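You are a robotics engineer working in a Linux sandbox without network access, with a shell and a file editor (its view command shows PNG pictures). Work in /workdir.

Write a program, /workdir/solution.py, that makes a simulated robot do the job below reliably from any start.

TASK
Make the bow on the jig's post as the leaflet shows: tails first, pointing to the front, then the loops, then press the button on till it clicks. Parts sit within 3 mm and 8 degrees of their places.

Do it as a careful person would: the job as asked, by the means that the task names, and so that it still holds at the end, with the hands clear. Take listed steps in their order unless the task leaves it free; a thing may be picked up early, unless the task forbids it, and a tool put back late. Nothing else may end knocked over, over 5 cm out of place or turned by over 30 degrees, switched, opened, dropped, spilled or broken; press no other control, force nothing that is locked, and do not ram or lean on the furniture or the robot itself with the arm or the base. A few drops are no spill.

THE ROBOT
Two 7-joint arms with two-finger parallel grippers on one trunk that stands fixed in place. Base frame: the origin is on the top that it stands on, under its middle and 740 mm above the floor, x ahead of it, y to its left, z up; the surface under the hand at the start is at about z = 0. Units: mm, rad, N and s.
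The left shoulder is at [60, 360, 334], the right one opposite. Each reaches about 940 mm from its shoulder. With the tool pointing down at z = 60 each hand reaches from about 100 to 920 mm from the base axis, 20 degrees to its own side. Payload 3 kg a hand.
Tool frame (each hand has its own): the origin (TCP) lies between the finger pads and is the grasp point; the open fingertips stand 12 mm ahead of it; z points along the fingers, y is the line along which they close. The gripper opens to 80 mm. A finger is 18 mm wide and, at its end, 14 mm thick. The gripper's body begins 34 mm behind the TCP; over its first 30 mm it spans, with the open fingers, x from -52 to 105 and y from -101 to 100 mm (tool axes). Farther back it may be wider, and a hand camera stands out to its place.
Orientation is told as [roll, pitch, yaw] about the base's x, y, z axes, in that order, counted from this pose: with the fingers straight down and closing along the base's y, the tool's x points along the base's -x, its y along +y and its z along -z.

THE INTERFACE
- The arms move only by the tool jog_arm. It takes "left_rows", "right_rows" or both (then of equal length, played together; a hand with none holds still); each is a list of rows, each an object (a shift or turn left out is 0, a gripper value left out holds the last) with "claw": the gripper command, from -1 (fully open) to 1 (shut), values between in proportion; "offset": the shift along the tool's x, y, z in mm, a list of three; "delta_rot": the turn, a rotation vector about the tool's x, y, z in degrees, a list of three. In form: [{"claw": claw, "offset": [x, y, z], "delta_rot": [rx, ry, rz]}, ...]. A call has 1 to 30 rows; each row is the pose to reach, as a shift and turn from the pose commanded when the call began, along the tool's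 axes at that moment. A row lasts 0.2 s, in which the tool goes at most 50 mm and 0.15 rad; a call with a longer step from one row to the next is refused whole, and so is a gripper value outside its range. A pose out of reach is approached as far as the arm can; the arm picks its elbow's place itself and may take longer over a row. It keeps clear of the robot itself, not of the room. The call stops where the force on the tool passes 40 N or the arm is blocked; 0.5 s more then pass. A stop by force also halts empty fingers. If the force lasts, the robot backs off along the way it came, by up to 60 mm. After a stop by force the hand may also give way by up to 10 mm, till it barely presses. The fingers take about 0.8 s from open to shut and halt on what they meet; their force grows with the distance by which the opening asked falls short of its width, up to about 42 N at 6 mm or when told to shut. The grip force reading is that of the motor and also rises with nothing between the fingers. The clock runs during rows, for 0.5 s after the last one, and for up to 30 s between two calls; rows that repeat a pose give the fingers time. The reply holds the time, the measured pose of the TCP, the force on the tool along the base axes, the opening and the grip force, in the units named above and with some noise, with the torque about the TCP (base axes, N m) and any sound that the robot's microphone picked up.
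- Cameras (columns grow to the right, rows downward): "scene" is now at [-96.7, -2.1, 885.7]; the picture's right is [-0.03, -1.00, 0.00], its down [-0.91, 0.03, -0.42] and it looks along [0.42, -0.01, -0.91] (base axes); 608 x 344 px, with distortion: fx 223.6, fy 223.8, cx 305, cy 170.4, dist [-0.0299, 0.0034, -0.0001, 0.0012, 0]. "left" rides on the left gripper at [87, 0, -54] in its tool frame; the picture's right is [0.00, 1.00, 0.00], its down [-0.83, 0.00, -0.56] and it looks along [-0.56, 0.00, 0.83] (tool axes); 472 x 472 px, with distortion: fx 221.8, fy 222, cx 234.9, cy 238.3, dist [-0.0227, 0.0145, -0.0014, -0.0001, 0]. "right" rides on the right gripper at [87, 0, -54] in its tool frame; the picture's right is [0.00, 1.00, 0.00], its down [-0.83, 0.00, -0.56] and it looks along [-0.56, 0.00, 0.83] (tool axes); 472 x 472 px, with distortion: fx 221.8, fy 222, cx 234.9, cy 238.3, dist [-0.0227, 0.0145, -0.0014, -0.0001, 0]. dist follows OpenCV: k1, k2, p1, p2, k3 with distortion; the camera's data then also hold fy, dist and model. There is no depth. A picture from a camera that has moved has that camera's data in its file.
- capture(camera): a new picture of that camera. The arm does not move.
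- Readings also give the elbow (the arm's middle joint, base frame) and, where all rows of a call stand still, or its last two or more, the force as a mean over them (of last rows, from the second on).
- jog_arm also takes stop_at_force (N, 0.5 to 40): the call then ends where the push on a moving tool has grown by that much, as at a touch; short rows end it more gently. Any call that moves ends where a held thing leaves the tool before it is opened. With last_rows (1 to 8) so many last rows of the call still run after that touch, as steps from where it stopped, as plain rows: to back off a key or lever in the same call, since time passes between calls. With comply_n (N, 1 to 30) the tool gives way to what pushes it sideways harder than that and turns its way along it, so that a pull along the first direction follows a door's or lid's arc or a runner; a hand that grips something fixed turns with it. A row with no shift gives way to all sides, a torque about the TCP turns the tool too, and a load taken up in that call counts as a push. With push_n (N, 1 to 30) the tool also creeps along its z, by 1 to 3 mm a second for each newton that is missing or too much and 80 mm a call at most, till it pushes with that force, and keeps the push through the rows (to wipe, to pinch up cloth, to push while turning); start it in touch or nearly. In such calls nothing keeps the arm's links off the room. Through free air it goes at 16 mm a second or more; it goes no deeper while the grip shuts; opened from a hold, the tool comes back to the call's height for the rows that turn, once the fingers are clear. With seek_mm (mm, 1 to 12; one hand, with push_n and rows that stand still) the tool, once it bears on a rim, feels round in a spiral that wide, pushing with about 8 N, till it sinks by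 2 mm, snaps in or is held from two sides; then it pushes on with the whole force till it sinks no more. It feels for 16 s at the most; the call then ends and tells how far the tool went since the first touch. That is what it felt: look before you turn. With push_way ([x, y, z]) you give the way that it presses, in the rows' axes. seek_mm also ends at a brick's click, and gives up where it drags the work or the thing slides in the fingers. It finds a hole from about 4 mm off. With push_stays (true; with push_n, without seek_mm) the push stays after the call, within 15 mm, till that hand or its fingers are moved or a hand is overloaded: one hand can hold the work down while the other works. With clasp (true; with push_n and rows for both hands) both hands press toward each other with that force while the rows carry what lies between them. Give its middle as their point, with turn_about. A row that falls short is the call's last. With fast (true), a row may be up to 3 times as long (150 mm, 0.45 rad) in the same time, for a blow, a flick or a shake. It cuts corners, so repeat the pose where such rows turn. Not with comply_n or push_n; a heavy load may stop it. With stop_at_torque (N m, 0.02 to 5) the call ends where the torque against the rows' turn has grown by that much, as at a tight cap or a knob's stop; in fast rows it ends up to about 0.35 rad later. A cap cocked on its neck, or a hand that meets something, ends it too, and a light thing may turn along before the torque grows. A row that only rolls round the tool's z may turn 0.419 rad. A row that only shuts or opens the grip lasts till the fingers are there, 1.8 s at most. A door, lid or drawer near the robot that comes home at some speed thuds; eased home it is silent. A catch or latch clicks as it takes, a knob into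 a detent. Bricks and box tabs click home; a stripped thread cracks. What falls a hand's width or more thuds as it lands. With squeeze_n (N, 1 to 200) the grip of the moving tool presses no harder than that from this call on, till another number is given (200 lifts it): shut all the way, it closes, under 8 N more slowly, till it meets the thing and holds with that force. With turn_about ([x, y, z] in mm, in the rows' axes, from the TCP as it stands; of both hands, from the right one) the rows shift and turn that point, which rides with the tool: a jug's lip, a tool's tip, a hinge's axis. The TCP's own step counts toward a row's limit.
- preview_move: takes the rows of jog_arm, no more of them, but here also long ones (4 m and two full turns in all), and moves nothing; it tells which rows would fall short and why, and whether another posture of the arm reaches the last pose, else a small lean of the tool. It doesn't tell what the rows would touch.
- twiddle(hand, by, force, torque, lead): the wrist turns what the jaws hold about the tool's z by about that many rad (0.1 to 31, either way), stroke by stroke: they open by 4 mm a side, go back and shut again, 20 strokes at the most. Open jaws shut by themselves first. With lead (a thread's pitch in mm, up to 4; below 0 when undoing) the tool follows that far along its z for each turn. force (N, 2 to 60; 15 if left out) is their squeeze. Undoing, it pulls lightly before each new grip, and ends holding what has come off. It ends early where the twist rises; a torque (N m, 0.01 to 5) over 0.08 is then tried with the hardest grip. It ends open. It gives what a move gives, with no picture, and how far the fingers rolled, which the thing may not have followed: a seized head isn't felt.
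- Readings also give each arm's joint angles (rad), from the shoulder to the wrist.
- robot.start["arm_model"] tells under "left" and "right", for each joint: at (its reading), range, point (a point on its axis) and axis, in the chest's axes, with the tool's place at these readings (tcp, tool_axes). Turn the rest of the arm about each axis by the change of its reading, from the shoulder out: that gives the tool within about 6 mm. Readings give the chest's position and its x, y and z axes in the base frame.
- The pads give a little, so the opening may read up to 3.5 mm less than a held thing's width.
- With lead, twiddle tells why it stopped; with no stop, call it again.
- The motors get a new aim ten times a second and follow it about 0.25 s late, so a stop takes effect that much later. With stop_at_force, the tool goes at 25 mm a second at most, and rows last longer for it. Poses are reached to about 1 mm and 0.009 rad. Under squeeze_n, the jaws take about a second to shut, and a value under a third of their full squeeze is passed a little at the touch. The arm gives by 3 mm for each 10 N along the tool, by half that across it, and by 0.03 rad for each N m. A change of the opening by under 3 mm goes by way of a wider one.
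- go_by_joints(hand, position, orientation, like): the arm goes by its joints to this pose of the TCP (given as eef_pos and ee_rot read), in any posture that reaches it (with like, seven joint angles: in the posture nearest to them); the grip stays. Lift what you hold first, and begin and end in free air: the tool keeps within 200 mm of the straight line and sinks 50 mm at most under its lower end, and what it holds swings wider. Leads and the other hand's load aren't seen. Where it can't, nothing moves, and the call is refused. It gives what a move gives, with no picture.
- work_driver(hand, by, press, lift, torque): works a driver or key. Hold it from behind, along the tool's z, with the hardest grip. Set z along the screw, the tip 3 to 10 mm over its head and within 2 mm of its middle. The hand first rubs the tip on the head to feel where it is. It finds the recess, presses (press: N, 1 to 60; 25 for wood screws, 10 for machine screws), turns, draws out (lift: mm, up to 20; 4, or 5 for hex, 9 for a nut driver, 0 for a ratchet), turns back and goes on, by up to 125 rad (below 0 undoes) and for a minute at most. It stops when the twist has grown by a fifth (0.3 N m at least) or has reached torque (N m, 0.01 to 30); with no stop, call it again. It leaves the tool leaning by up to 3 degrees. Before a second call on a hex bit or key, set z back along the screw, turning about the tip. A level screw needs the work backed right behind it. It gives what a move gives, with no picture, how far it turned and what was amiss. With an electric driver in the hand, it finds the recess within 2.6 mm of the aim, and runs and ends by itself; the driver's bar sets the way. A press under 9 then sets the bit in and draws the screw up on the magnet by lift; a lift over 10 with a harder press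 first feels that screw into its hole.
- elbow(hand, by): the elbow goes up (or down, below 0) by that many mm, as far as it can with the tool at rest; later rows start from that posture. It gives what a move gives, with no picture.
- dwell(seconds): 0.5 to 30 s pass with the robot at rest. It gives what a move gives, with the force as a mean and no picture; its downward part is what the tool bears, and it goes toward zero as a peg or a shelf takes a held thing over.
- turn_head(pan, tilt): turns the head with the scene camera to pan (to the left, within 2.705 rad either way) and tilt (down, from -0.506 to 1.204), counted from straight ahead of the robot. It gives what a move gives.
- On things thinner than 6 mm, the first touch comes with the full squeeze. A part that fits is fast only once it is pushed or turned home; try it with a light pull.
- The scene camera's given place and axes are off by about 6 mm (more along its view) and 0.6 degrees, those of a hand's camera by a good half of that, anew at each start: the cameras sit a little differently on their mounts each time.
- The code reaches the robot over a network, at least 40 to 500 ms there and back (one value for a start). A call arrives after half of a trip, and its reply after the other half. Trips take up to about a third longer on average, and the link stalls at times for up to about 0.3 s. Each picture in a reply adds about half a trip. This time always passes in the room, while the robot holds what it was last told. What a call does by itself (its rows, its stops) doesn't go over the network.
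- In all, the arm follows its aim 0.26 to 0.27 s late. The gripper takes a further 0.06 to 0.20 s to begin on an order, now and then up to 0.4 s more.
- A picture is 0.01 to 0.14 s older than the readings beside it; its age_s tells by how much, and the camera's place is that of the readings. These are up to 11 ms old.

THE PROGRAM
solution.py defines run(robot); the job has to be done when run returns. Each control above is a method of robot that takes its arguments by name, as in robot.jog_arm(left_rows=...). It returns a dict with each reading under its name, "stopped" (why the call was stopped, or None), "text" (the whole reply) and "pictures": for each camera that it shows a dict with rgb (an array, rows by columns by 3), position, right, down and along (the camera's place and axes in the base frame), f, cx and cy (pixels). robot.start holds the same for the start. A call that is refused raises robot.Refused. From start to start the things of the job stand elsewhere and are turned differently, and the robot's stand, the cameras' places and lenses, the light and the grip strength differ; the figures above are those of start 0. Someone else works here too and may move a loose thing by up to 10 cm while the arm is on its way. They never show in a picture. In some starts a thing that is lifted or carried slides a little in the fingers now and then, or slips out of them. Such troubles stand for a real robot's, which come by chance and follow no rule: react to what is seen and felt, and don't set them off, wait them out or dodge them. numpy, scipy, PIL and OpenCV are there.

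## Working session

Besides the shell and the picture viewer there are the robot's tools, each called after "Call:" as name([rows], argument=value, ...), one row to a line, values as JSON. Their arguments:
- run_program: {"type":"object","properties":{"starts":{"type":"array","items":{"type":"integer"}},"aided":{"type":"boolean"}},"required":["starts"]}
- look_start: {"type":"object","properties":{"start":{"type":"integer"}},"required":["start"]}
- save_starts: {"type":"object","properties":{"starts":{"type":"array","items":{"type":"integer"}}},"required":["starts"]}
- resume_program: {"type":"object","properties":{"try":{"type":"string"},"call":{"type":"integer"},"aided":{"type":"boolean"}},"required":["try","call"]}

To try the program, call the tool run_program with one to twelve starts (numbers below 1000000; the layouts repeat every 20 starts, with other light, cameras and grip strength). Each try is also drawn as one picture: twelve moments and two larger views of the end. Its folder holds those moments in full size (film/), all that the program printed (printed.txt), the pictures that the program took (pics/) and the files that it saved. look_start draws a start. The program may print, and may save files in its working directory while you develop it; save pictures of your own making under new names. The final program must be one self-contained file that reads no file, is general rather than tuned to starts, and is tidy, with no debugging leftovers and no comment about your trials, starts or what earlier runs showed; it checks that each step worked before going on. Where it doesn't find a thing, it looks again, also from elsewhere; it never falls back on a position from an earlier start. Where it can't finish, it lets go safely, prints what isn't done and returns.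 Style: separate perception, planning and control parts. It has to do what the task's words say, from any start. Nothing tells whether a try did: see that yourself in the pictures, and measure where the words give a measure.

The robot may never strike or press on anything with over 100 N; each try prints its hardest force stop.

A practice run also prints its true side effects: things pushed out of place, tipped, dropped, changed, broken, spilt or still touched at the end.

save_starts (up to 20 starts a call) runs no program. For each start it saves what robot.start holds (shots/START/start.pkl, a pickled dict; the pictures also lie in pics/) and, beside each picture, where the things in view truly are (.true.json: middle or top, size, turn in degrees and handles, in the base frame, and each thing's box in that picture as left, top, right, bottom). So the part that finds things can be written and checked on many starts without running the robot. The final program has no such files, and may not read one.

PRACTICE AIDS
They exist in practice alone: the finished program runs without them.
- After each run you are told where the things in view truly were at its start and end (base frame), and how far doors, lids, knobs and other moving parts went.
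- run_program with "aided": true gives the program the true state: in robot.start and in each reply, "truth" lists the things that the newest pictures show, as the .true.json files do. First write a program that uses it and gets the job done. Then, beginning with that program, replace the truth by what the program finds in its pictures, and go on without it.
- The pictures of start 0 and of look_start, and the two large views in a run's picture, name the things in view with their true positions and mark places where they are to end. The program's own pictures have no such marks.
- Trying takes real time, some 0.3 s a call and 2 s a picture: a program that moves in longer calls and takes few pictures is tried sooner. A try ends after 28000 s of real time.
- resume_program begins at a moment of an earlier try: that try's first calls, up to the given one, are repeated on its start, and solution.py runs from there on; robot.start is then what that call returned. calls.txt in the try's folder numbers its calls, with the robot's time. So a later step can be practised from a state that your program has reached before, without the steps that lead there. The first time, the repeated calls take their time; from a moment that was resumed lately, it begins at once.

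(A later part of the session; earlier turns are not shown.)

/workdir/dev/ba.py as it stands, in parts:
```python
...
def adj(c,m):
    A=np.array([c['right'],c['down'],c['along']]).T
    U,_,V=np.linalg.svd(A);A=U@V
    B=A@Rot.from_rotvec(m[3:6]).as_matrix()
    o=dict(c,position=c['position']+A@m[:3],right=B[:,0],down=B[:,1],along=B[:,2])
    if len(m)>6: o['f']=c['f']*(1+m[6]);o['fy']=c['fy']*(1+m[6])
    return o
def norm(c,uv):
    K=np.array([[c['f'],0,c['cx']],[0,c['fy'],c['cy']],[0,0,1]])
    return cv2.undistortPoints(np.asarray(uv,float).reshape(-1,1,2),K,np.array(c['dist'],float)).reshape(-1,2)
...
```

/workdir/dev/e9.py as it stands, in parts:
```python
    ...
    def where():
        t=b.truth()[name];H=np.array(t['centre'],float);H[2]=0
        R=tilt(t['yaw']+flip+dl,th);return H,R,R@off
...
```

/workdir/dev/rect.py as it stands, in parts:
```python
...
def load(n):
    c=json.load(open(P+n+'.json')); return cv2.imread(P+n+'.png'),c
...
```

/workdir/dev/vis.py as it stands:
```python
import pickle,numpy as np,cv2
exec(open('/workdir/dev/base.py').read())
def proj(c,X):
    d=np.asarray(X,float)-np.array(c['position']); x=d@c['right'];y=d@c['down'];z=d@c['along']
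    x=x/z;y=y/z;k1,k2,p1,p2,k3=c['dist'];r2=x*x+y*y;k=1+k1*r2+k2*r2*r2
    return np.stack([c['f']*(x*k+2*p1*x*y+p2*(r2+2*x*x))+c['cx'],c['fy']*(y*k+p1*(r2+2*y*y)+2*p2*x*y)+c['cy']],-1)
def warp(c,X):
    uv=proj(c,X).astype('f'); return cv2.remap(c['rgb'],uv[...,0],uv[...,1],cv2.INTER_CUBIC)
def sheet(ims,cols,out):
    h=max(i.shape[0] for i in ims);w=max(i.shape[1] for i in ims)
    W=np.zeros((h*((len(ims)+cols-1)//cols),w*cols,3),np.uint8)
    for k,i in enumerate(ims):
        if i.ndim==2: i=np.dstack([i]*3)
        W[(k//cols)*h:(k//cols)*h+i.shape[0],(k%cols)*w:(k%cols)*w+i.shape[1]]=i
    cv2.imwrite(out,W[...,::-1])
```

View /tmp/m.png

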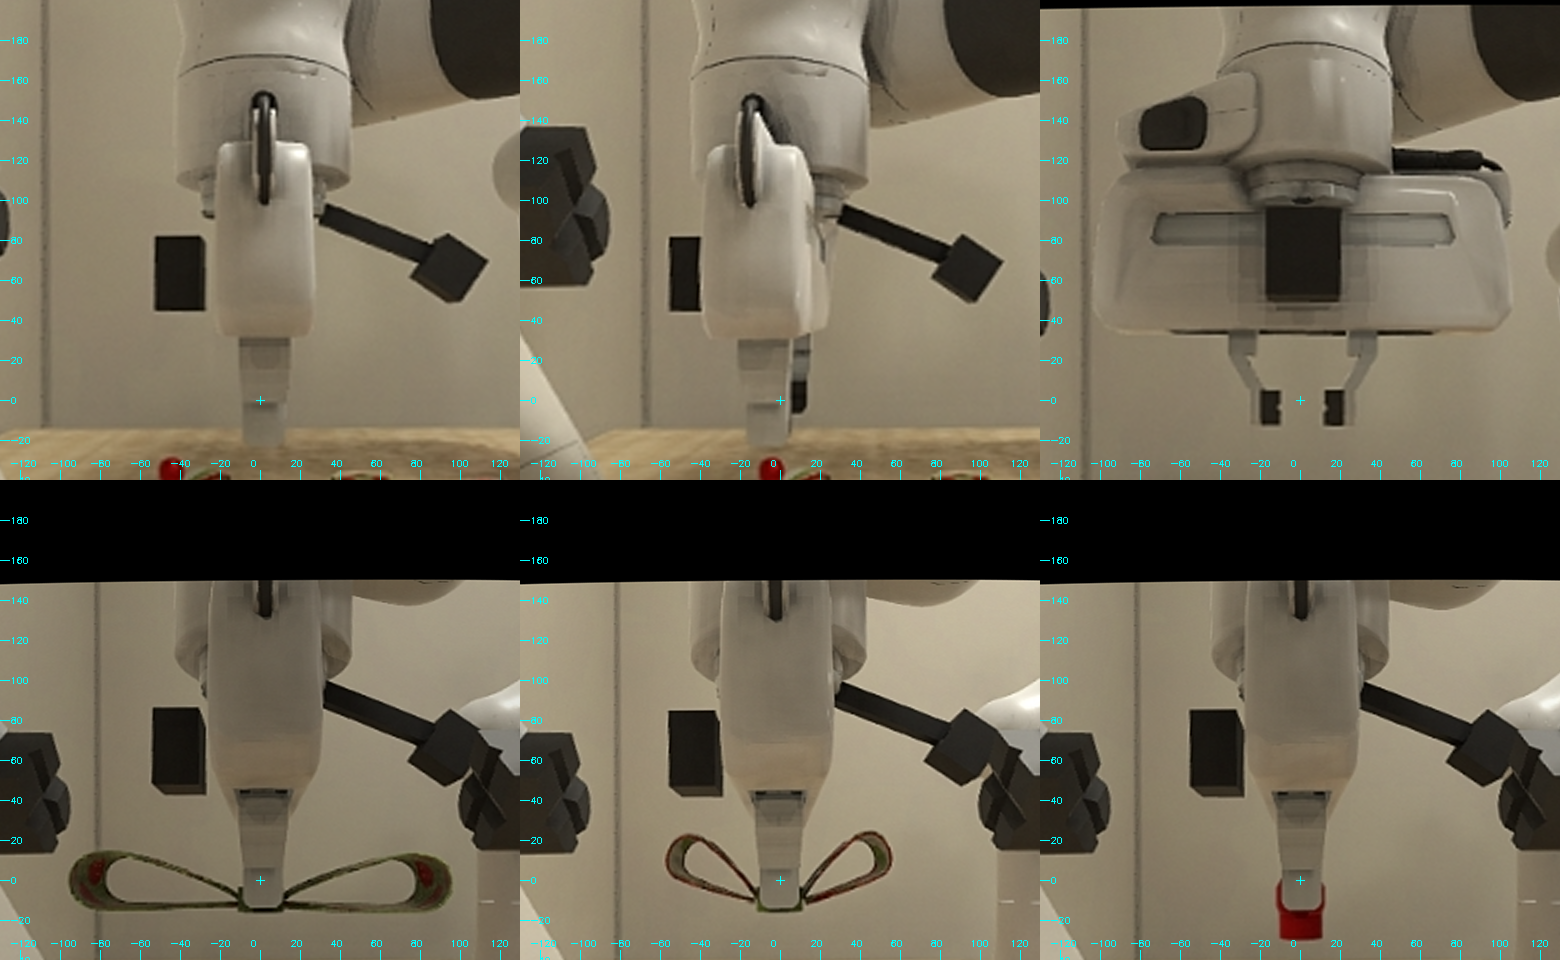

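```bash
cd /workdir; sed -i 's/^if __name__.*/if 0:/' dev/ba.py; python - <<'EOF'
exec(open('/workdir/dev/vis.py').read())
ims=[]
for s in (0,1,2,3,4,5,6,7):
    d=pickle.load(open(f'shots/{s}/start.pkl','rb'))
    for h in('left','right'):
        im=d['pictures'][h]['rgb'][305:395,90:380]
        ims.append(cv2.resize(im,None,fx=2.6,fy=2.6,interpolation=cv2.INTER_CUBIC))
sheet(ims[:12],2,'/tmp/m.png')
EOF
```

```text
(no output)
```

View /tmp/m.png

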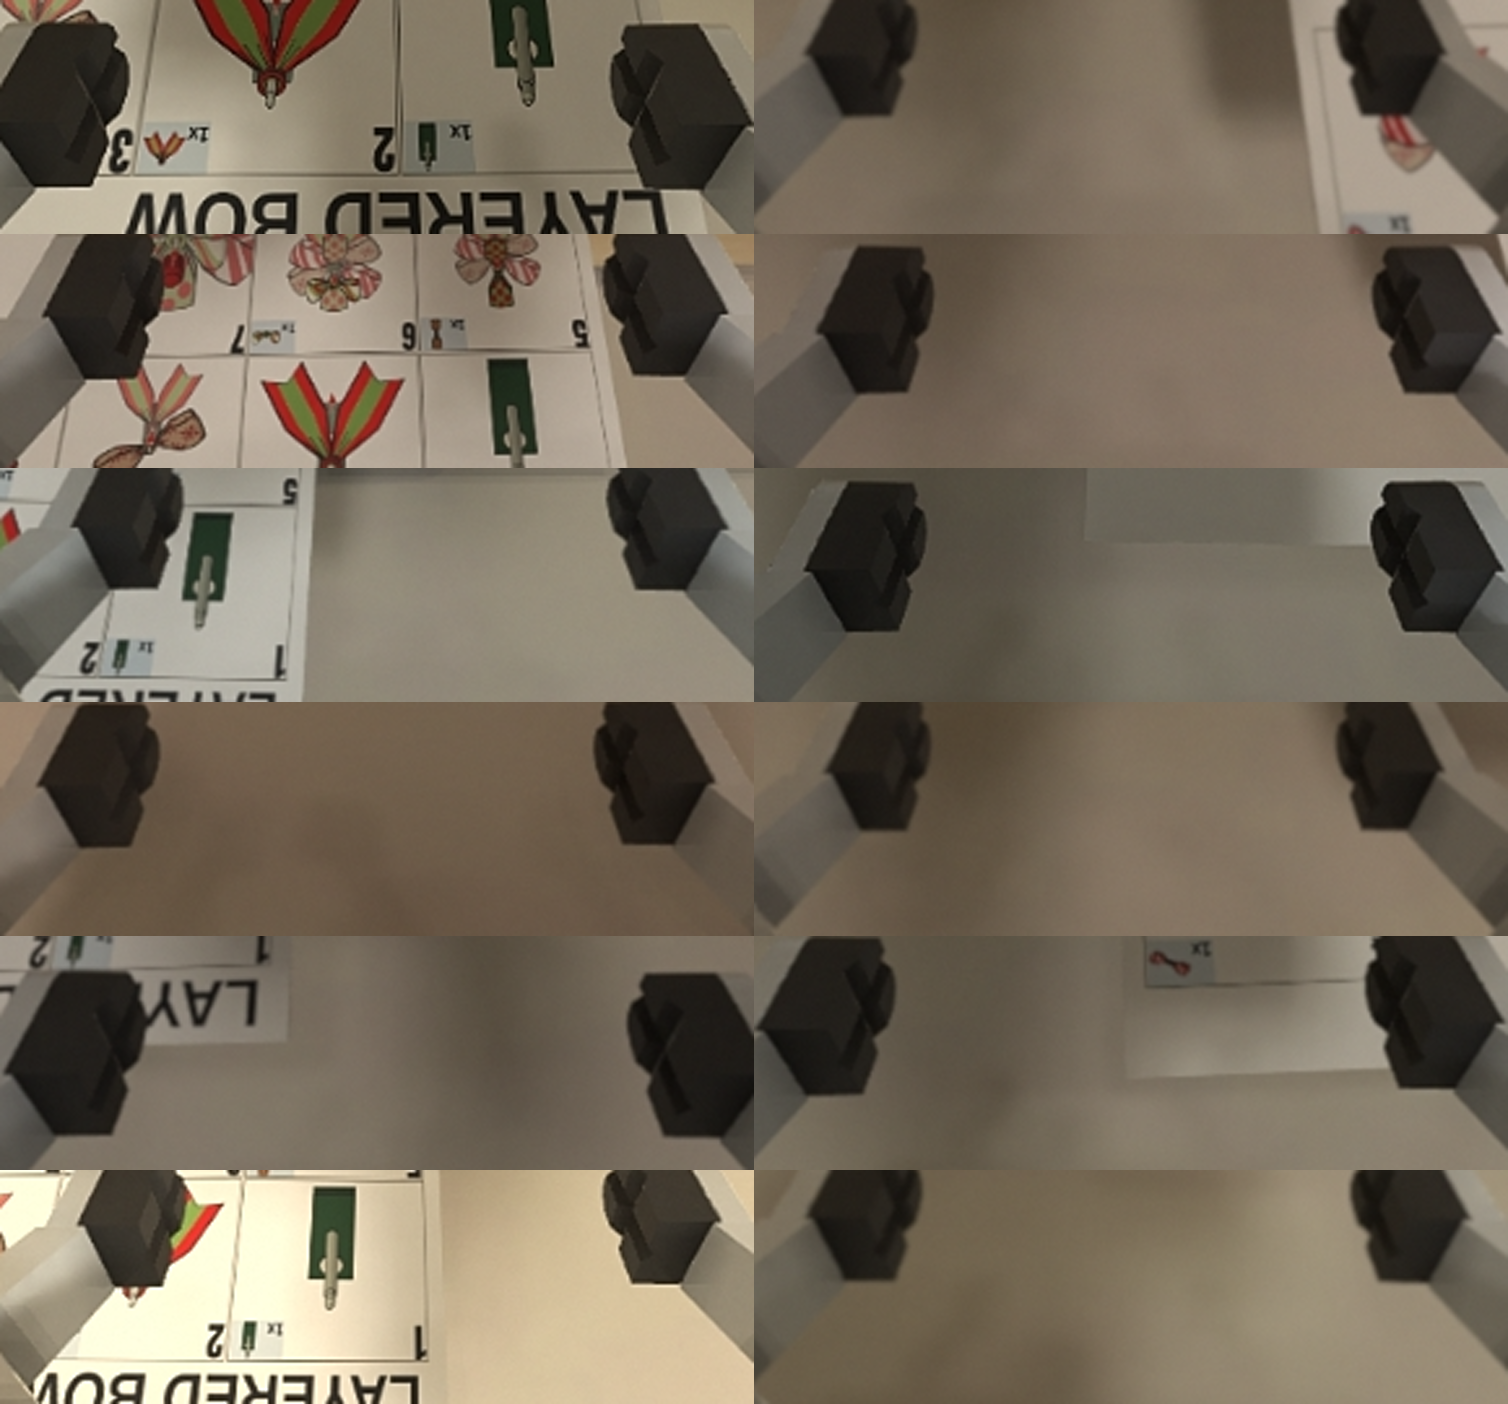

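```bash
cd /workdir; python - <<'EOF'
exec(open('/workdir/dev/vis.py').read())
import json
ims=[]
for s in range(20):
    d=pickle.load(open(f'shots/{s}/start.pkl','rb'))
    t=[t for t in json.load(open(f'shots/{s}/pics/000_scene.true.json'))['things'] if 'leaflet' in t['name']][0]
    a=np.radians(t['yaw']);u=np.array([np.cos(a),np.sin(a),0]);n=np.array([-np.sin(a),np.cos(a),0])
    foot=np.array([*t['centre'][:2],0])-96*n; up=n*.5+np.array([0,0,.866])
    U,V=np.meshgrid(np.arange(-220,220,1.15),np.arange(310,-5,-1.15))
    X=foot+U[...,None]*u+V[...,None]*up
    best=None
    out=warp(d['pictures']['scene'],X).copy();res=np.full(U.shape,1e9)
    for h in('left','right'):
        c=d['pictures'][h];uv=proj(c,X);dep=(X-c['position'])@c['along']
        ok=(uv>2).all(-1)&(uv[...,0]<470)&(uv[...,1]<410)&(dep>30)&(dep<res)&~((uv[...,1]>305)&(abs(uv[...,0]-235)>70))
        out[ok]=warp(c,X)[ok];res[ok]=dep[ok]
    out=np.clip(out*(200/np.median(out.reshape(-1,3),0)),0,255).astype('u1')
    cv2.putText(out,str(s),(3,15),0,.5,(0,0,255),2)
    ims.append(out)
sheet(ims,4,'/tmp/m.png')
EOF
```

```text
(no output)
```

View /tmp/m.png

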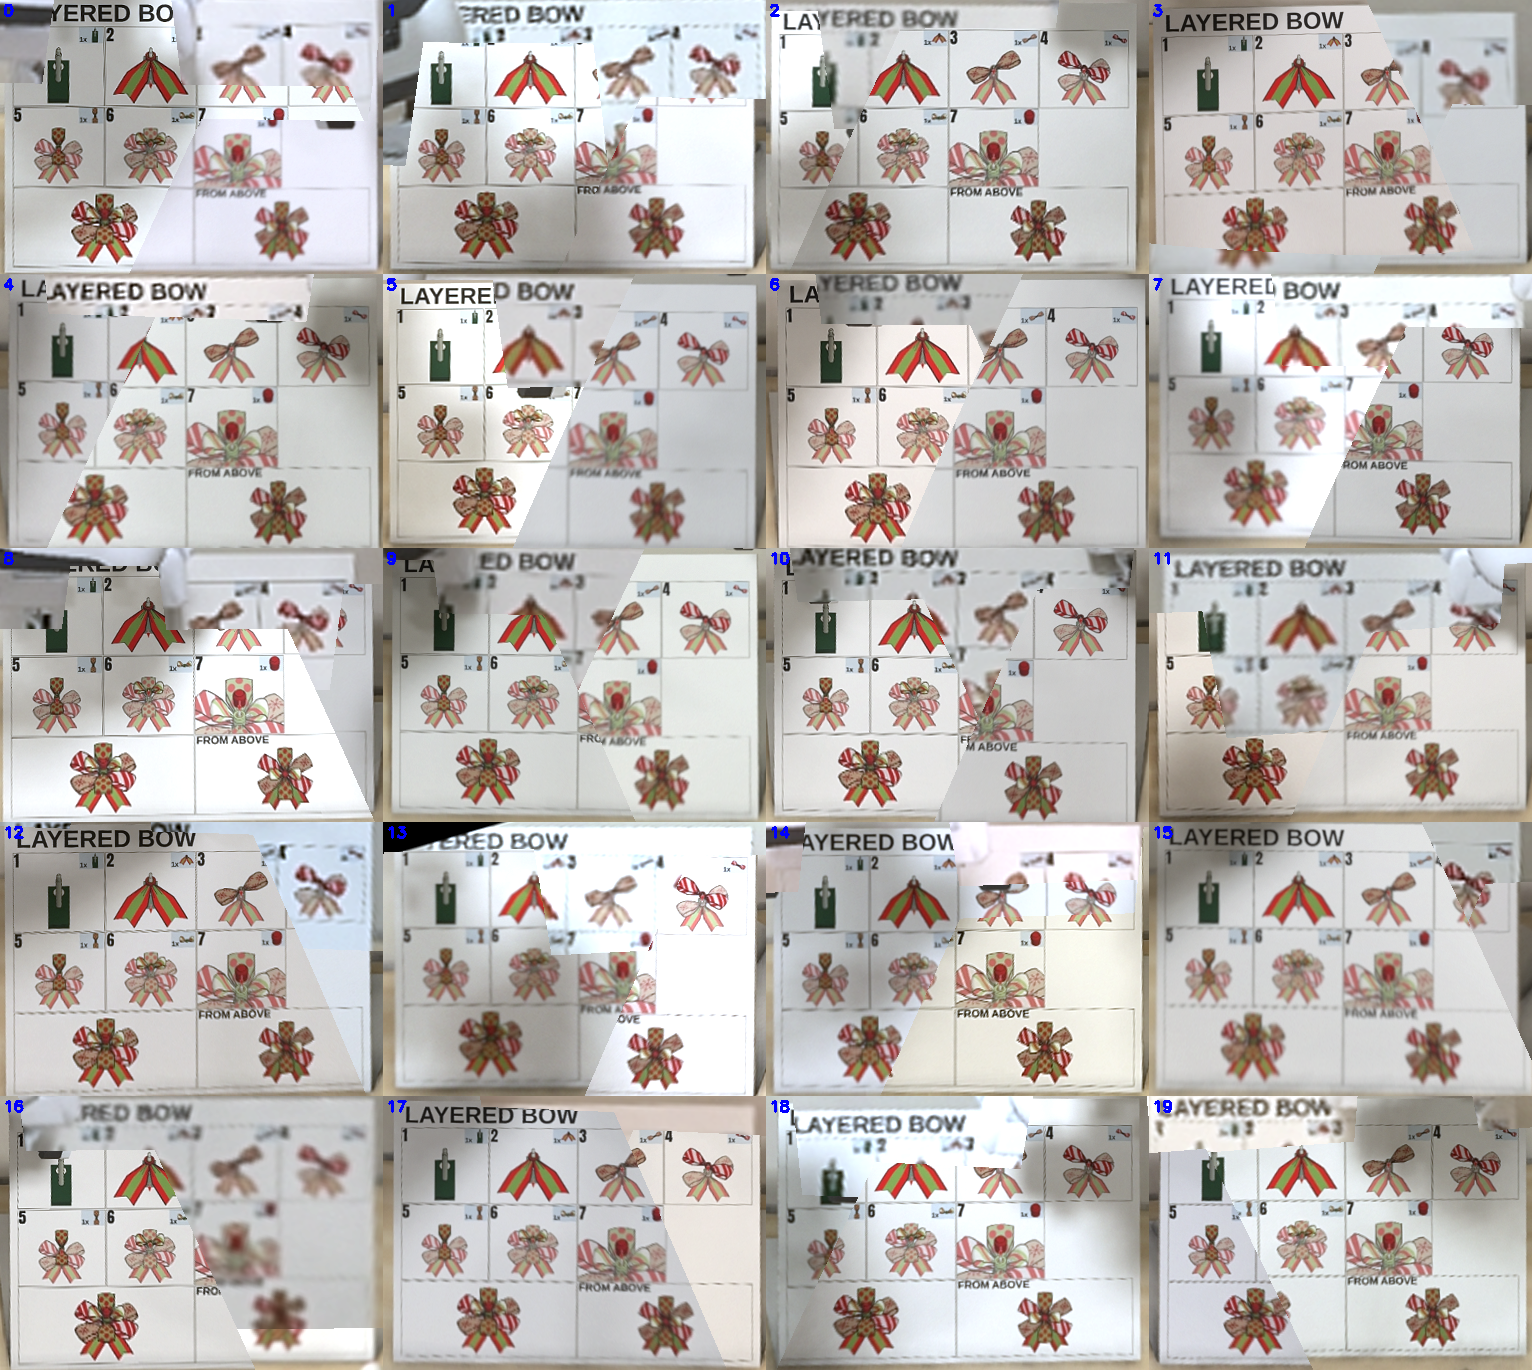

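```bash
cd /workdir; python - <<'EOF'
exec(open('/workdir/dev/ba.py').read())
M=pickle.load(open('dev/mount0.pkl','rb'))
L=pickle.load(open('runs/003_start0/log.pkl','rb'))
a=np.radians(-89);u=np.array([np.cos(a),np.sin(a),0]);n=np.array([-np.sin(a),np.cos(a),0])
foot=np.array([643,34,0])-96*n; up=n*.5+np.array([0,0,.866])
C=foot+107*u+46*up
best=sorted([(np.linalg.norm(e['pic']['position']-C),i) for i,e in enumerate(L) if (abs(proj(e['pic'],C)-[236,190])<[170,130]).all() and (C-e['pic']['position'])@e['pic']['along']>0])
print(best[:3])
ims=[]
for _,i in best[:2]:
    e=L[i];c=adj(e['pic'],M[e['cam']])
    U,V=np.meshgrid(np.arange(-50,50,.14),np.arange(50,-50,-.14))
    im=warp(c,C+U[...,None]*u+V[...,None]*up).copy();ims.append(im)
sheet(ims,2,'/tmp/m.png')
EOF
```

```text
[(np.float64(166.3817012925262), 8), (np.float64(168.25519517295652), 4), (np.float64(200.23376037371233), 5)]
```

View /tmp/m.png

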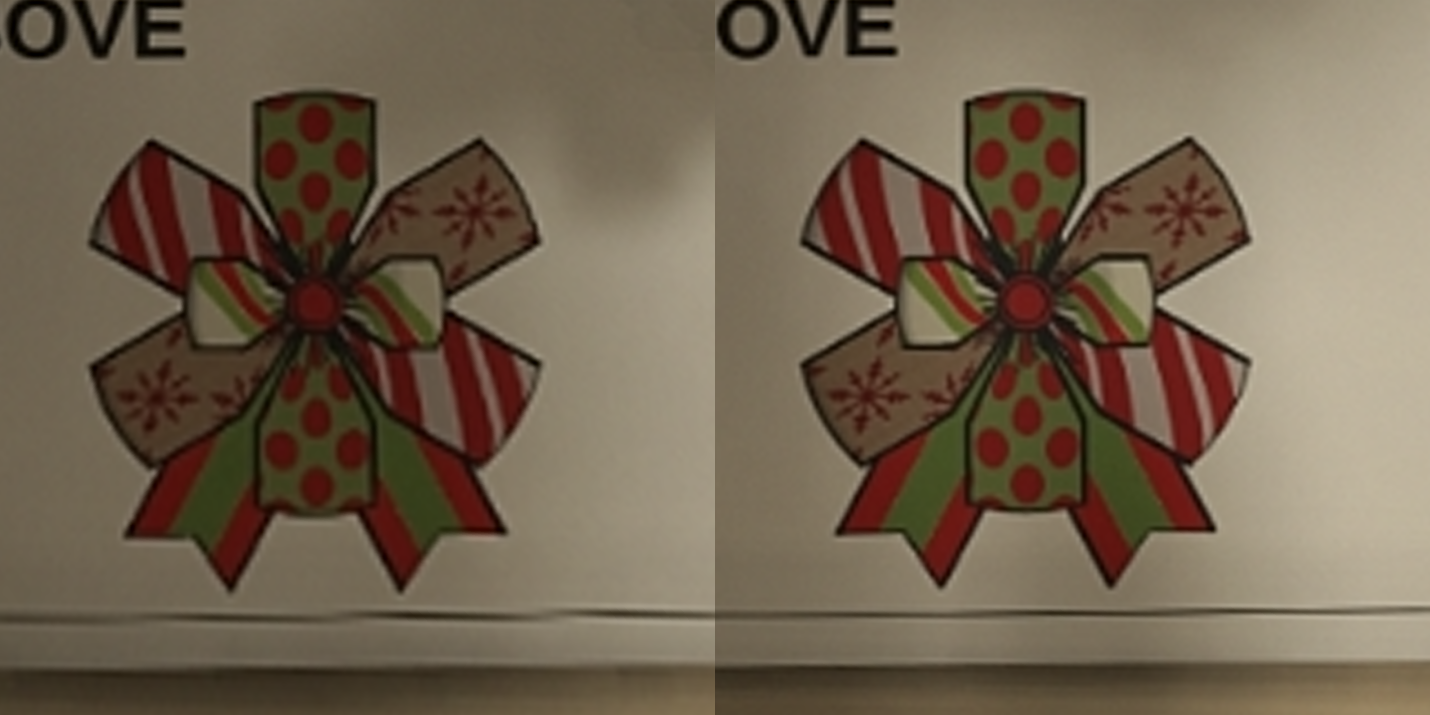

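```bash
mkdir -p /workdir/dev/src && cd /workdir/dev/src && cat > a_model.py <<'EOF'
"""Make the layered bow: stack its ribbon parts on the jig's post and press the button on.

The file has five parts: models of the things and the hand, perception, planning, control,
and the task that ties them together. Lengths are in mm and angles in degrees; a heading is
counted from the base's x towards its y.
"""
import itertools
import math
from dataclasses import dataclass, replace
from functools import lru_cache

import cv2
import numpy as np
from scipy.optimize import least_squares, minimize
from scipy.spatial.transform import Rotation

# ======================================================================================
# Models
# ======================================================================================

SIDES = {"left": 1, "right": -1}
SHOULDERS = {"left": np.array([60.0, 360.0, 334.0]), "right": np.array([60.0, -360.0, 334.0])}
FINGERS_DOWN = np.diag([-1.0, 1.0, -1.0])

HUB_RADIUS, HUB_HEIGHT = 11.0, 12.0
POST_RADIUS, POST_SHOULDER, POST_TOP = 4.0, 77.0, 91.0


def wrap(angle, period=360.0):
    """The equivalent angle nearest to zero."""
    return (angle + period / 2) % period - period / 2


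def heading_of(vector):
    return math.degrees(math.atan2(vector[1], vector[0]))


def about_z(angle):
    c, s = math.cos(math.radians(angle)), math.sin(math.radians(angle))
    return np.array([[c, -s, 0.0], [s, c, 0.0], [0.0, 0.0, 1.0]])


def about_y(angle):
    c, s = math.cos(math.radians(angle)), math.sin(math.radians(angle))
    return np.array([[c, 0.0, s], [0.0, 1.0, 0.0], [-s, 0.0, c]])


def at_height(point, z):
    return np.array([point[0], point[1], z], float)


def grid(*axes):
    """All combinations of the given coordinates, one to a row."""
    return np.stack(np.meshgrid(*axes, indexing="ij"), -1).reshape(-1, len(axes)).astype(float)


def span(low, high, step):
    """Evenly spread values from low to high, at most a step apart."""
    return np.linspace(low, high, max(2, math.ceil(abs(high - low) / step) + 1))


def flat_distance(points, centre):
    return np.hypot(points[..., 0] - centre[0], points[..., 1] - centre[1])


@dataclass(frozen=True)
class Kind:
    """One part of the kit: its shape, and its place in the bow as the leaflet shows it."""

    name: str
    heading: float      # in the finished bow
    seat: float         # height of its underside in the finished bow
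    bands: tuple        # directions in which ribbon leaves the hub, from the part's heading
    reach: float        # length of a band from the hub's axis
    half_width: float
    knee: float         # distance at which a band has its full width
    crest: float        # distance at which a band has its full height
    height: float

    @property
    def period(self):
        """The turn after which the part looks the same."""
        return 180.0 if self.bands == (0, 180) else 360.0

    def band_half_width(self, along):
        return np.interp(along, [HUB_RADIUS, self.knee], [4.5, self.half_width])

    def band_top(self, along):
        return np.interp(along, [HUB_RADIUS, self.crest], [7.0, self.height])


TAILS = Kind("tails", 0, 19, (152, 208), 125, 25, 60, 40, 8)
SNOWFLAKE = Kind("snowflake loops", -60, 31, (0, 180), 100, 25, 56, 76, 30)
STRIPED = Kind("striped loops", 60, 43, (0, 180), 100, 25, 56, 76, 30)
DOTTED = Kind("dotted loops", 0, 55, (0, 180), 90, 25, 50, 68, 30)
LIME = Kind("lime loops", 90, 67, (0, 180), 55, 19, 31, 39, 40)
BUTTON = Kind("button", 90, 79.5, (), 12.5, 12.5, 12.5, 12.5, 33)
RECIPE = (TAILS, SNOWFLAKE, STRIPED, DOTTED, LIME, BUTTON)


@dataclass(frozen=True, eq=False)
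class Part:
    """An upright part; base is the middle of its hub's underside."""

    kind: Kind
    base: np.ndarray
    heading: float

    def to_world(self, local):
        return local @ about_z(self.heading).T + self.base

    def bands_top(self, points, margin):
        """Height of the ribbon under each point, the ribbon being widened by the margin."""
        kind, top = self.kind, np.full(points.shape[:-1], -np.inf)
        for band in kind.bands:
            local = (points - self.base) @ about_z(self.heading + band)
            along, across = local[..., 0], np.abs(local[..., 1])
            inside = ((along > HUB_RADIUS - 1) & (along < kind.reach + margin)
                      & (across < kind.band_half_width(along) + 1.1 * margin))
            top = np.where(inside, self.base[2] + kind.band_top(along + margin), top)
        return top

    def top(self, points, margin):
        hub_top = self.base[2] + (HUB_HEIGHT if self.kind.bands else self.kind.height)
        on_hub = flat_distance(points, self.base) < HUB_RADIUS + 1.5 + margin
        return np.maximum(self.bands_top(points, margin), np.where(on_hub, hub_top, -np.inf))

    def underside(self):
        points = [grid([-9, 0, 9], [-9, 0, 9], [0])]
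        for band in self.kind.bands:
            strip = grid(span(20, self.kind.reach, 10), span(-1, 1, 0.4), [0])
            strip[:, 1] *= self.kind.band_half_width(strip[:, 0])
            points.append(strip @ about_z(band).T)
        return self.to_world(np.vstack(points))


@dataclass(frozen=True, eq=False)
class Column:
    """An upright cylinder: the post, an arm's base or the head's mast."""

    centre: np.ndarray
    radius: float
    height: float

    def top(self, points, margin):
        inside = flat_distance(points, self.centre) < self.radius + margin
        return np.where(inside, self.height, -np.inf)


@dataclass(frozen=True, eq=False)
class Board:
    """The jig's board; the post stands a little behind its middle."""

    centre: np.ndarray
    heading: float
    HALF_DEPTH, HALF_WIDTH, HEIGHT, TAB, POST_OFFSET = 100.0, 120.0, 18.0, 20.0, 25.0

    def to_world(self, local):
        return local @ about_z(self.heading).T + self.centre

    def top(self, points, margin):
        local = np.abs((points - self.centre) @ about_z(self.heading))
        half_width = self.HALF_WIDTH + np.where(local[..., 0] < 15 + margin, self.TAB, 0)
        inside = (local[..., 0] < self.HALF_DEPTH + margin) & (local[..., 1] < half_width + margin)
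        return np.where(inside, self.HEIGHT, -np.inf)


@dataclass(frozen=True, eq=False)
class Leaflet:
    """The leaflet leans back from its foot, towards its heading."""

    foot: np.ndarray
    heading: float
    HALF_WIDTH, HEIGHT, DEPTH, RISE = 210.0, 265.0, 195.0, math.tan(math.radians(60))

    def to_world(self, local):
        return local @ about_z(self.heading).T + self.foot

    def top(self, points, margin):
        local = (points - self.foot) @ about_z(self.heading)
        back = local[..., 0] + margin
        inside = ((back > 0) & (back < self.DEPTH + 2 * margin)
                  & (np.abs(local[..., 1]) < self.HALF_WIDTH + margin))
        return np.where(inside, np.minimum(8 + back * self.RISE, self.HEIGHT), -np.inf)


@dataclass(frozen=True, eq=False)
class Pose:
    """A hand's pose. The hand's body leans towards the yaw, which is not wrapped."""

    tcp: np.ndarray
    yaw: float
    lean: float

    @staticmethod
    def putting(tool_point, place, yaw, lean):
        """The pose in which a point given in the tool's frame lies at that place."""
        return Pose(place - Pose(place, yaw, lean).axes @ tool_point, yaw, lean)

    @property
    def axes(self):
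        return about_z(self.yaw) @ about_y(self.lean) @ FINGERS_DOWN

    @property
    def wrist(self):
        return self.to_world(np.array([0.0, 0.0, -207.0]))

    def to_world(self, local):
        return local @ self.axes.T + self.tcp

    def to_tool(self, points):
        return (points - self.tcp) @ self.axes

    def shifted(self, x=0.0, y=0.0, z=0.0):
        return replace(self, tcp=self.tcp + (x, y, z))

    def towards(self, other, share):
        return Pose(self.tcp + share * (other.tcp - self.tcp),
                    self.yaw + share * (other.yaw - self.yaw),
                    self.lean + share * (other.lean - self.lean))


def hand_blocks(opening):
    """The hand as boxes in the tool's frame, each as its ranges of x, y and z."""
    blocks = [((-18, 18), (-100, 100), (-42, -34)), ((-22, 22), (-102, 102), (-62, -42)),
              ((-28, 28), (-102, 102), (-112, -62)), ((-52, -27), (-17, 17), (-83, -46)),
              ((82, 108), (-20, 20), (-84, -50)), ((100, 113), (-20, 20), (-78, -62)),
              ((30, 82), (-10, 10), (-98, -72)), ((-46, 46), (-88, 88), (-165, -112)),
              ((-52, 52), (-52, 52), (-265, -165))]
    for side in (-1, 1):
        blocks += [((-9, 9), (side * opening / 2, side * (opening / 2 + 14)), (-6, 12)),
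                   ((-10, 10), (side * (opening / 2 + 3), side * (opening / 2 + 21)), (-18, -6)),
                   ((-11, 11), (side * (opening / 2 + 10), side * (opening / 2 + 27)), (-34, -18))]
    return blocks


@lru_cache(maxsize=None)
def hand_points(opening, step):
    """Points on the hand's surface; they lie farther apart far from the fingers."""
    clouds = []
    for block in hand_blocks(opening):
        spacing = step * (0.6 if block[2][0] > -35 else 1 if block[2][1] > -60 else 2.5)
        cloud = grid(*(span(low, high, spacing) for low, high in block))
        clouds.append(cloud[((cloud == cloud.min(0)) | (cloud == cloud.max(0))).any(1)])
    return np.vstack(clouds)


class World:
    """What is known of the things on the table."""

    def __init__(self):
        self.board = self.leaflet = self.post = None
        self.loose = {}
        self.stacked = {}

    def seated(self, kind, heading=None, lift=0.0):
        """A part of that kind in its place on the post, or so much above it."""
        heading = kind.heading if heading is None else heading
        return Part(kind, at_height(self.post.centre, kind.seat + lift), heading)

    def others(self, kind):
        parts = [*self.loose.values(), *self.stacked.values()]
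        return [part for part in parts if part.kind is not kind]


EOF
cat > c_plan.py <<'EOF'
# ======================================================================================
# Planning
# ======================================================================================

OPEN = 80.0             # widest opening of the fingers
HOVER = 55.0            # height above a grasp from which the hand looks and goes down
POST_GAP = 9.0          # gap between the post's top and a part held over it
TRAVEL_FLOOR = 52.0     # whatever travels stays above any part that lies on the table
BASE_GUARD = 106.0      # the robot keeps its hands this far from the arms' base axes
ROBOT_COLUMNS = [Column(SHOULDERS["left"], 80, 2000), Column(SHOULDERS["right"], 80, 2000),
                 Column(np.zeros(3), 60, 2000)]


@dataclass(frozen=True)
class Grasp:
    """A way to hold a part, on its hub or, only to shift it, across one of its bands."""

    twist: float            # the hand's yaw less the part's heading
    lean: float
    anchor: tuple           # the point between the fingertips, in the part's frame
    width: float
    cost: float

    @property
    def on_hub(self):
        return self.anchor[:2] == (0, 0)

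    @property
    def opening(self):
        return self.width + 14

    @property
    def release(self):
        return self.width + 7

    def pose(self, side, part):
        """The hand's pose when it holds the part so; the pads' lowest edge is at the anchor."""
        offset = 6 * min(1.0, self.lean / 30)
        rise = (9 - offset) * math.sin(math.radians(self.lean))
        place = part.to_world(np.array(self.anchor, float)) + (0, 0, rise)
        pose = Pose.putting(np.array([-offset, 0, 12]), place, part.heading + self.twist, self.lean)
        return wound(side, pose)


@dataclass(frozen=True, eq=False)
class Plan:
    """Take the part with this hand and grasp, and bring it to the goal."""

    side: str
    grasp: Grasp
    part: Part
    goal: Part
    onto_post: bool
    cost: float


@lru_cache(maxsize=None)
def grasps_for(kind):
    """Every grasp worth trying. Leaning lets the palm pass the post and shows the eyelet."""
    if kind is BUTTON:
        return [Grasp(twist, lean, (0, 0, 11), 24, 0.3 * abs(lean - 15))
                for twist in (0, 180) for lean in (0, 15, 30)]
    best_lean = 40 if kind is TAILS else 25
    grasps = [Grasp(flip + turn, lean, (0, 0, 2), 22, 0.5 * abs(turn) + 0.5 * abs(lean - best_lean))
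              for flip in (0, 180) for turn in (0, 10, -10, 20, -20, 30, -30, 45, -45)
              for lean in (0, 10, 18, 25, 30, 35, 40, 45)]
    for band, flip, lean in itertools.product(kind.bands, (0, 180), (0, 25, 35, 45)):
        x, y, _ = about_z(band) @ (0.74 * kind.reach, 0, 0)
        grasps.append(Grasp(band + flip, lean, (x, y, 2), 2 * kind.half_width, 30 + 0.2 * lean))
    return grasps


def wrist_turn(side, pose):
    """How far the wrist's last joint is from the middle of its range, roughly."""
    return pose.yaw - heading_of(pose.wrist - SHOULDERS[side]) + 45 * SIDES[side]


def wound(side, pose):
    """The same pose, with the yaw that the wrist reaches without passing its stop."""
    turn = wrist_turn(side, pose)
    return replace(pose, yaw=pose.yaw + wrap(turn) - turn)


def base_distance(points):
    return min(flat_distance(points, shoulder).min() for shoulder in SHOULDERS.values())


def strain(side, pose):
    """How awkward the pose is for that arm; infinite where it is out of reach."""
    arm = pose.wrist - SHOULDERS[side]
    length, radius, turn = np.linalg.norm(arm), math.hypot(*arm[:2]), abs(wrist_turn(side, pose))
    gap = base_distance(pose.to_world(hand_points(OPEN, 30))) - BASE_GUARD
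    if length > 795 or radius < 150 or turn > 168 or gap < 0:
        return math.inf
    return (0.3 * max(0, length - 680) + 0.25 * max(0, 290 - radius) + 0.03 * turn
            + 0.8 * max(0, turn - 130) + 0.8 * max(0, 15 - gap))


def lift_needed(points, obstacles, floor):
    """How far the points must rise to be clear; obstacles are (top function, margin, headroom)."""
    top = np.full(points.shape[:-1], floor)
    for top_of, margin, headroom in obstacles:
        top = np.maximum(top, top_of(points, margin) + headroom)
    return (top - points[..., 2]).max(-1)


def fixtures(world, margin):
    return [(world.leaflet.top, margin + 6, margin), (world.board.top, margin, margin / 2),
            (world.post.top, margin, margin)]


def hand_fits(world, part, grasp, pose):
    """Whether the open hand can come down round a part on the table."""
    obstacles = fixtures(world, 7) + [(other.top, 7, 4) for other in world.others(part.kind)]
    obstacles.append((part.bands_top, 0.5, 0.5))
    return all(lift_needed(pose.to_world(hand_points(opening, 6)), obstacles, 1.0) <= 0
               for opening in ((grasp.opening, grasp.width) if grasp.on_hub else (grasp.opening,)))


def drop_onto_seat(world, goal, grasp, pose):
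    """How far above its seat the hand has to let the part go."""
    obstacles = [(world.post.top, 2.5, 2), (world.leaflet.top, 12, 6)]
    obstacles += [(other.top, 0.5, 0) for other in world.stacked.values() if other.kind is not goal.kind]
    return max(0.0, lift_needed(pose.to_world(hand_points(grasp.release, 6)), obstacles, 0.0))


def ways_to_pick(world, part):
    """Each (cost, side, grasp, part) with which a hand can take the part from where it lies."""
    turned = [part] if part.kind.bands else [replace(part, heading=h) for h in range(0, 180, 15)]
    for side, lying, grasp in itertools.product(SIDES, turned, grasps_for(part.kind)):
        crossing = max(0.0, (world.post.centre[1] - part.base[1]) * SIDES[side])
        cost = grasp.cost + strain(side, grasp.pose(side, lying)) + 0.1 * crossing
        if cost < math.inf:
            yield cost, side, grasp, lying


class Planner:
    """Finds the plans for one kind of part, best first."""

    def __init__(self, world, kind):
        self.world, self.kind = world, kind
        self.seatings = {}

    def ways_to_seat(self, side, grasp):
        """Each (cost, goal) with which a part held in that grasp can be put on the post."""
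        if (side, grasp) not in self.seatings:
            kind, ways = self.kind, []
            usable = grasp.on_hub and (kind is not TAILS or abs(grasp.twist) < 90)
            longest_drop = 2.0 if kind in (TAILS, BUTTON) else 13.0
            for turn in ((0,) if kind is TAILS else (0, 180)) if usable else ():
                goal = self.world.seated(kind, kind.heading + turn)
                pose = grasp.pose(side, goal)
                cost = strain(side, pose)
                drop = drop_onto_seat(self.world, goal, grasp, pose) if cost < math.inf else math.inf
                if drop <= longest_drop:
                    ways.append((cost + 1.5 * drop, self.world.seated(kind, goal.heading, drop)))
            self.seatings[side, grasp] = ways
        return self.seatings[side, grasp]

    def direct_plans(self, part, dearest=math.inf):
        plans = []
        for cost, side, grasp, lying in ways_to_pick(self.world, part):
            for extra, goal in self.ways_to_seat(side, grasp):
                swing = abs(grasp.pose(side, goal).yaw - grasp.pose(side, lying).yaw)
                plans.append(Plan(side, grasp, lying, goal, True, cost + extra + 0.04 * swing))
        for plan in sorted(plans, key=lambda plan: plan.cost):
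            pose = plan.grasp.pose(plan.side, plan.part)
            if plan.cost <= dearest and hand_fits(self.world, plan.part, plan.grasp, pose):
                yield plan

    def free_spots(self, part):
        """Places near the part, among the other things, where it could lie instead."""
        world = self.world
        landmarks = [part.base, *SHOULDERS.values(), *(other.base for other in world.others(self.kind)),
                     *world.leaflet.to_world(grid([0], [-Leaflet.HALF_WIDTH, Leaflet.HALF_WIDTH], [0]))]
        table = cv2.convexHull(np.float32(landmarks)[:, :2].copy())
        obstacles = [(thing.top, 18, 0) for thing in
                     (world.leaflet, world.board, *ROBOT_COLUMNS, *world.others(self.kind))]
        spots = []
        for x, y in grid(span(-240, 240, 40), span(-240, 240, 40)):
            base = at_height(part.base + (x, y, 0), 0.0)
            if cv2.pointPolygonTest(table, (base[0], base[1]), True) < -40 or base_distance(base) < 220:
                continue
            for turn in np.arange(-180, 180, 30) if self.kind.bands else (0,):
                spot = Part(self.kind, base, part.heading + turn)
                spots.append((math.hypot(x, y) + 0.4 * abs(turn), spot))
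        for _, spot in sorted(spots, key=lambda entry: entry[0]):
            if lift_needed(spot.underside(), obstacles, 0.0) <= 0:
                yield spot

    def shifting_plans(self, part):
        """Plans that put the part down where it is easy to take for the post."""
        picks = [way for way in sorted(ways_to_pick(self.world, part), key=lambda way: way[0])
                 if hand_fits(self.world, way[3], way[2], way[2].pose(way[1], way[3]))]
        for spot in itertools.islice(self.free_spots(part), 400 if picks else 0):
            onward = next(self.direct_plans(spot, EASY_COST), None)
            if onward is None:
                continue
            plans = []
            for cost, side, grasp, lying in picks[:40]:
                pose = grasp.pose(side, spot)
                plans.append(Plan(side, grasp, lying, spot, False, cost + strain(side, pose)))
            plans = (plan for plan in sorted(plans, key=lambda plan: plan.cost) if plan.cost < math.inf
                     and hand_fits(self.world, spot, plan.grasp, plan.grasp.pose(plan.side, spot)))
            yield from itertools.islice(plans, 3)

    def plans(self, part):
        return itertools.chain(itertools.islice(self.direct_plans(part, HARD_COST), 12),
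                               itertools.islice(self.shifting_plans(part), 24),
                               itertools.islice(self.direct_plans(part), 24))


EASY_COST, HARD_COST = 45.0, 75.0


def route(world, start, goal, load=None):
    """Poses from start to goal, up and over whatever is in the way; load is in the tool's frame."""
    cloud = hand_points(OPEN, 18) if load is None else np.vstack([hand_points(OPEN, 18), load])
    carried = len(cloud) - (0 if load is None else len(load))
    obstacles = [(thing.top, 14, 12) for thing in (world.post, *world.stacked.values()) if thing]
    obstacles += [(world.leaflet.top, 24, 15)] if world.leaflet else []
    guard = min(BASE_GUARD + 10, *(base_distance(pose.to_world(cloud[:carried])) for pose in (start, goal)))
    shares = np.linspace(0, 1, 21)
    best_cost, best = math.inf, [start, goal]
    detours = [np.zeros(3)] + [about_z(a) @ (r, 0, 0) for r in (60, 140) for a in range(0, 360, 45)]
    for detour, (begin, end) in itertools.product(detours, ((0, 1), (0, 0.6), (0.4, 1), (0.3, 0.7))):
        way = [at_height(start.towards(goal, s).tcp + detour * math.sin(math.pi * s), 0) for s in shares]
        cost = 0.25 * np.linalg.norm(np.diff(way, axis=0), axis=1).sum() + 10 * (1 - end + begin)
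        if cost + max(start.tcp[2], goal.tcp[2]) >= best_cost:
            continue
        poses = [replace(start.towards(goal, turned), tcp=place)
                 for place, turned in zip(way, np.interp(shares, (begin, end), (0, 1)))]
        points = np.array([pose.to_world(cloud) for pose in poses])
        cost += 20 * max(0, guard - 1 - base_distance(points[:, :carried]))
        if load is not None:
            cost += 20 * max(0, *(column.radius + 15 - flat_distance(points[:, carried:], column.centre).min()
                                  for column in ROBOT_COLUMNS))
        need = lift_needed(points, obstacles, TRAVEL_FLOOR)
        need = np.max([need, np.r_[need[1:], 0], np.r_[0, need[:-1]]], axis=0)
        need[0], need[-1] = max(need[0], start.tcp[2]), max(need[-1], goal.tcp[2])
        heights = np.minimum(np.maximum.accumulate(need), np.maximum.accumulate(need[::-1])[::-1])
        heights = np.max(heights - 400 * np.abs(shares - shares[:, None]), axis=1)
        cost += heights.max()
        if cost < best_cost:
            best_cost, best = cost, [pose.shifted(z=z) for pose, z in zip(poses, heights)] + [goal]
    return best


def over_goal(world, plan):
    """The pose from which the hand goes straight down to the plan's goal."""
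    pose = plan.grasp.pose(plan.side, plan.goal)
    return pose.shifted(z=POST_TOP + POST_GAP - plan.goal.base[2] if plan.onto_post else HOVER)


def whole_path(world, plan, start):
    """The few poses that outline a plan, for asking the robot whether it can reach them."""
    grip = plan.grasp.pose(plan.side, plan.part)
    hover, over = grip.shifted(z=HOVER), over_goal(world, plan)
    come = route(world, start, hover)
    carry = route(world, hover, over, grip.to_tool(plan.part.underside()))
    return [*come[:-1:2], hover, grip, *carry[:-1:2], over, plan.grasp.pose(plan.side, plan.goal)]


def lookout(side, place, height=340.0):
    """A pose from which the hand's camera sees the table round that place."""
    return wound(side, Pose(at_height(place, height) + (65, 0, 0), 0.0, 20.0))


def parking(side, busy_y):
    """A pose out of the way of the other arm, which works at that y and on its own side of it."""
    sign, shoulder = SIDES[side], SHOULDERS[side]
    sideways = np.clip(sign * (busy_y - shoulder[1]) + 400, -80, 310)
    heading = sign * math.degrees(math.asin(sideways / 380))
    return Pose(at_height(shoulder + about_z(heading) @ (380, 0, 0), 340.0), heading, 0.0)


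EOF
cat > d_control.py <<'EOF'
# ======================================================================================
# Control
# ======================================================================================

CALL_BUDGET = 1500
HUB_SQUEEZE, BUTTON_SQUEEZE = 25, 200


class GiveUp(Exception):
    """The job can't be finished; the message tells why."""


class Link:
    """The connection to the robot; it keeps the latest readings."""

    def __init__(self, robot):
        self.robot, self.readings, self.calls_left = robot, robot.start, CALL_BUDGET

    def ask(self, control, **arguments):
        self.calls_left -= 1
        if self.calls_left < 0:
            raise GiveUp("it took too many moves")
        return getattr(self.robot, control)(**arguments)

    def act(self, control, **arguments):
        self.readings = self.ask(control, **arguments)
        return self.readings

    def picture(self, camera):
        return self.ask("capture", camera=camera)["pictures"][camera]


class Arm:
    """Moves of one arm, given as poses in the base frame."""

    def __init__(self, link, side):
        self.link, self.side = link, side
        self.yaw = wound(side, Pose(self.tcp, math.degrees(self.reading("ee_rot")[2]), 0.0)).yaw
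        self.heard = ""

    def reading(self, name):
        return self.link.readings[f"{self.side}_{name}"]

    @property
    def tcp(self):
        return np.array(self.reading("eef_pos"), float)

    @property
    def axes(self):
        return Rotation.from_euler("xyz", self.reading("ee_rot")).as_matrix() @ FINGERS_DOWN

    @property
    def opening(self):
        return self.reading("grip_width")

    @property
    def pose(self):
        _, lean, yaw = np.degrees(self.reading("ee_rot"))
        return Pose(self.tcp, self.yaw + wrap(yaw - self.yaw), lean)

    def row(self, pose):
        turn = Rotation.from_matrix(self.axes.T @ pose.axes).as_rotvec(degrees=True)
        return {"offset": ((pose.tcp - self.tcp) @ self.axes).tolist(), "delta_rot": turn.tolist()}

    def jog(self, rows, **options):
        """Play the rows; returns why they were stopped, or None."""
        reply = self.link.act("jog_arm", **{f"{self.side}_rows": rows}, **options)
        self.heard += "".join(line for line in reply["text"].splitlines() if line.startswith("heard"))
        return reply["stopped"]

    def can_follow(self, poses):
        reply = self.link.ask("preview_move", **{f"{self.side}_rows": [self.row(pose) for pose in poses]})
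        return f"{self.side} hand would fall short" not in reply

    def follow(self, poses, step=42.0, opening=None, **options):
        """Go through the poses; returns whether the hand got to the last one."""
        steps = self.even_steps([self.pose, *poses], step)
        for first in range(0, len(steps), 22):
            chunk = steps[first:first + 22]
            rows = [self.row(pose) for pose in chunk]
            if opening is not None:
                rows[0]["claw"] = self.claw(opening)
            stopped = self.jog(rows + rows[-1:], **options)
            self.yaw = min(chunk, key=lambda pose: self.distance_to(pose, 2.0)).yaw
            if stopped or self.distance_to(chunk[-1], 1.5) > 6:
                return False
        return True

    def distance_to(self, pose, mm_per_degree):
        turn = math.degrees(Rotation.from_matrix(self.axes.T @ pose.axes).magnitude())
        return np.linalg.norm(pose.tcp - self.tcp) + mm_per_degree * turn

    @staticmethod
    def even_steps(poses, step):
        """Poses along the path that are near enough to each other for one row each."""
        lengths = [max(np.linalg.norm(b.tcp - a.tcp) / step, math.hypot(b.yaw - a.yaw, b.lean - a.lean) / 7.4)
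                   for a, b in zip(poses, poses[1:])]
        marks = np.r_[0, np.cumsum(np.maximum(lengths, 1e-6))]
        steps = []
        for mark in np.linspace(0, marks[-1], math.ceil(marks[-1]) + 1)[1:]:
            leg = min(np.searchsorted(marks, mark), len(poses) - 1) - 1
            steps.append(poses[leg].towards(poses[leg + 1], (mark - marks[leg]) / (marks[leg + 1] - marks[leg])))
        return steps

    def settle(self, pose):
        """Go to a near pose, and correct what is left over."""
        for _ in range(3):
            if not self.follow([pose], step=20):
                return False
            if self.distance_to(pose, 0.5) < 0.6:
                break
        return True

    def feel_down(self, pose, force, step=4.0, **options):
        """Go down to the pose till something is touched; returns how far above it the hand ended."""
        self.follow([pose], step=step, stop_at_force=force, **options)
        return self.tcp[2] - pose.tcp[2]

    def rise(self, height):
        return self.follow([self.pose.shifted(z=height)], step=20)

    @staticmethod
    def claw(opening):
        return float(np.clip(1 - 2 * opening / OPEN, -1, 1))

    def open(self, opening):
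        self.jog([{"claw": self.claw(opening)}])

    def shut(self, force):
        self.jog([{"claw": 1.0}], squeeze_n=force)

    def raise_elbow(self):
        """Undo the sideways swing that the elbow takes on near the arm's base."""
        if abs(self.reading("joint angles")[2]) > 0.5:
            self.link.act("elbow", hand=self.side, by=300)


EOF
```

```text
(no output)
```

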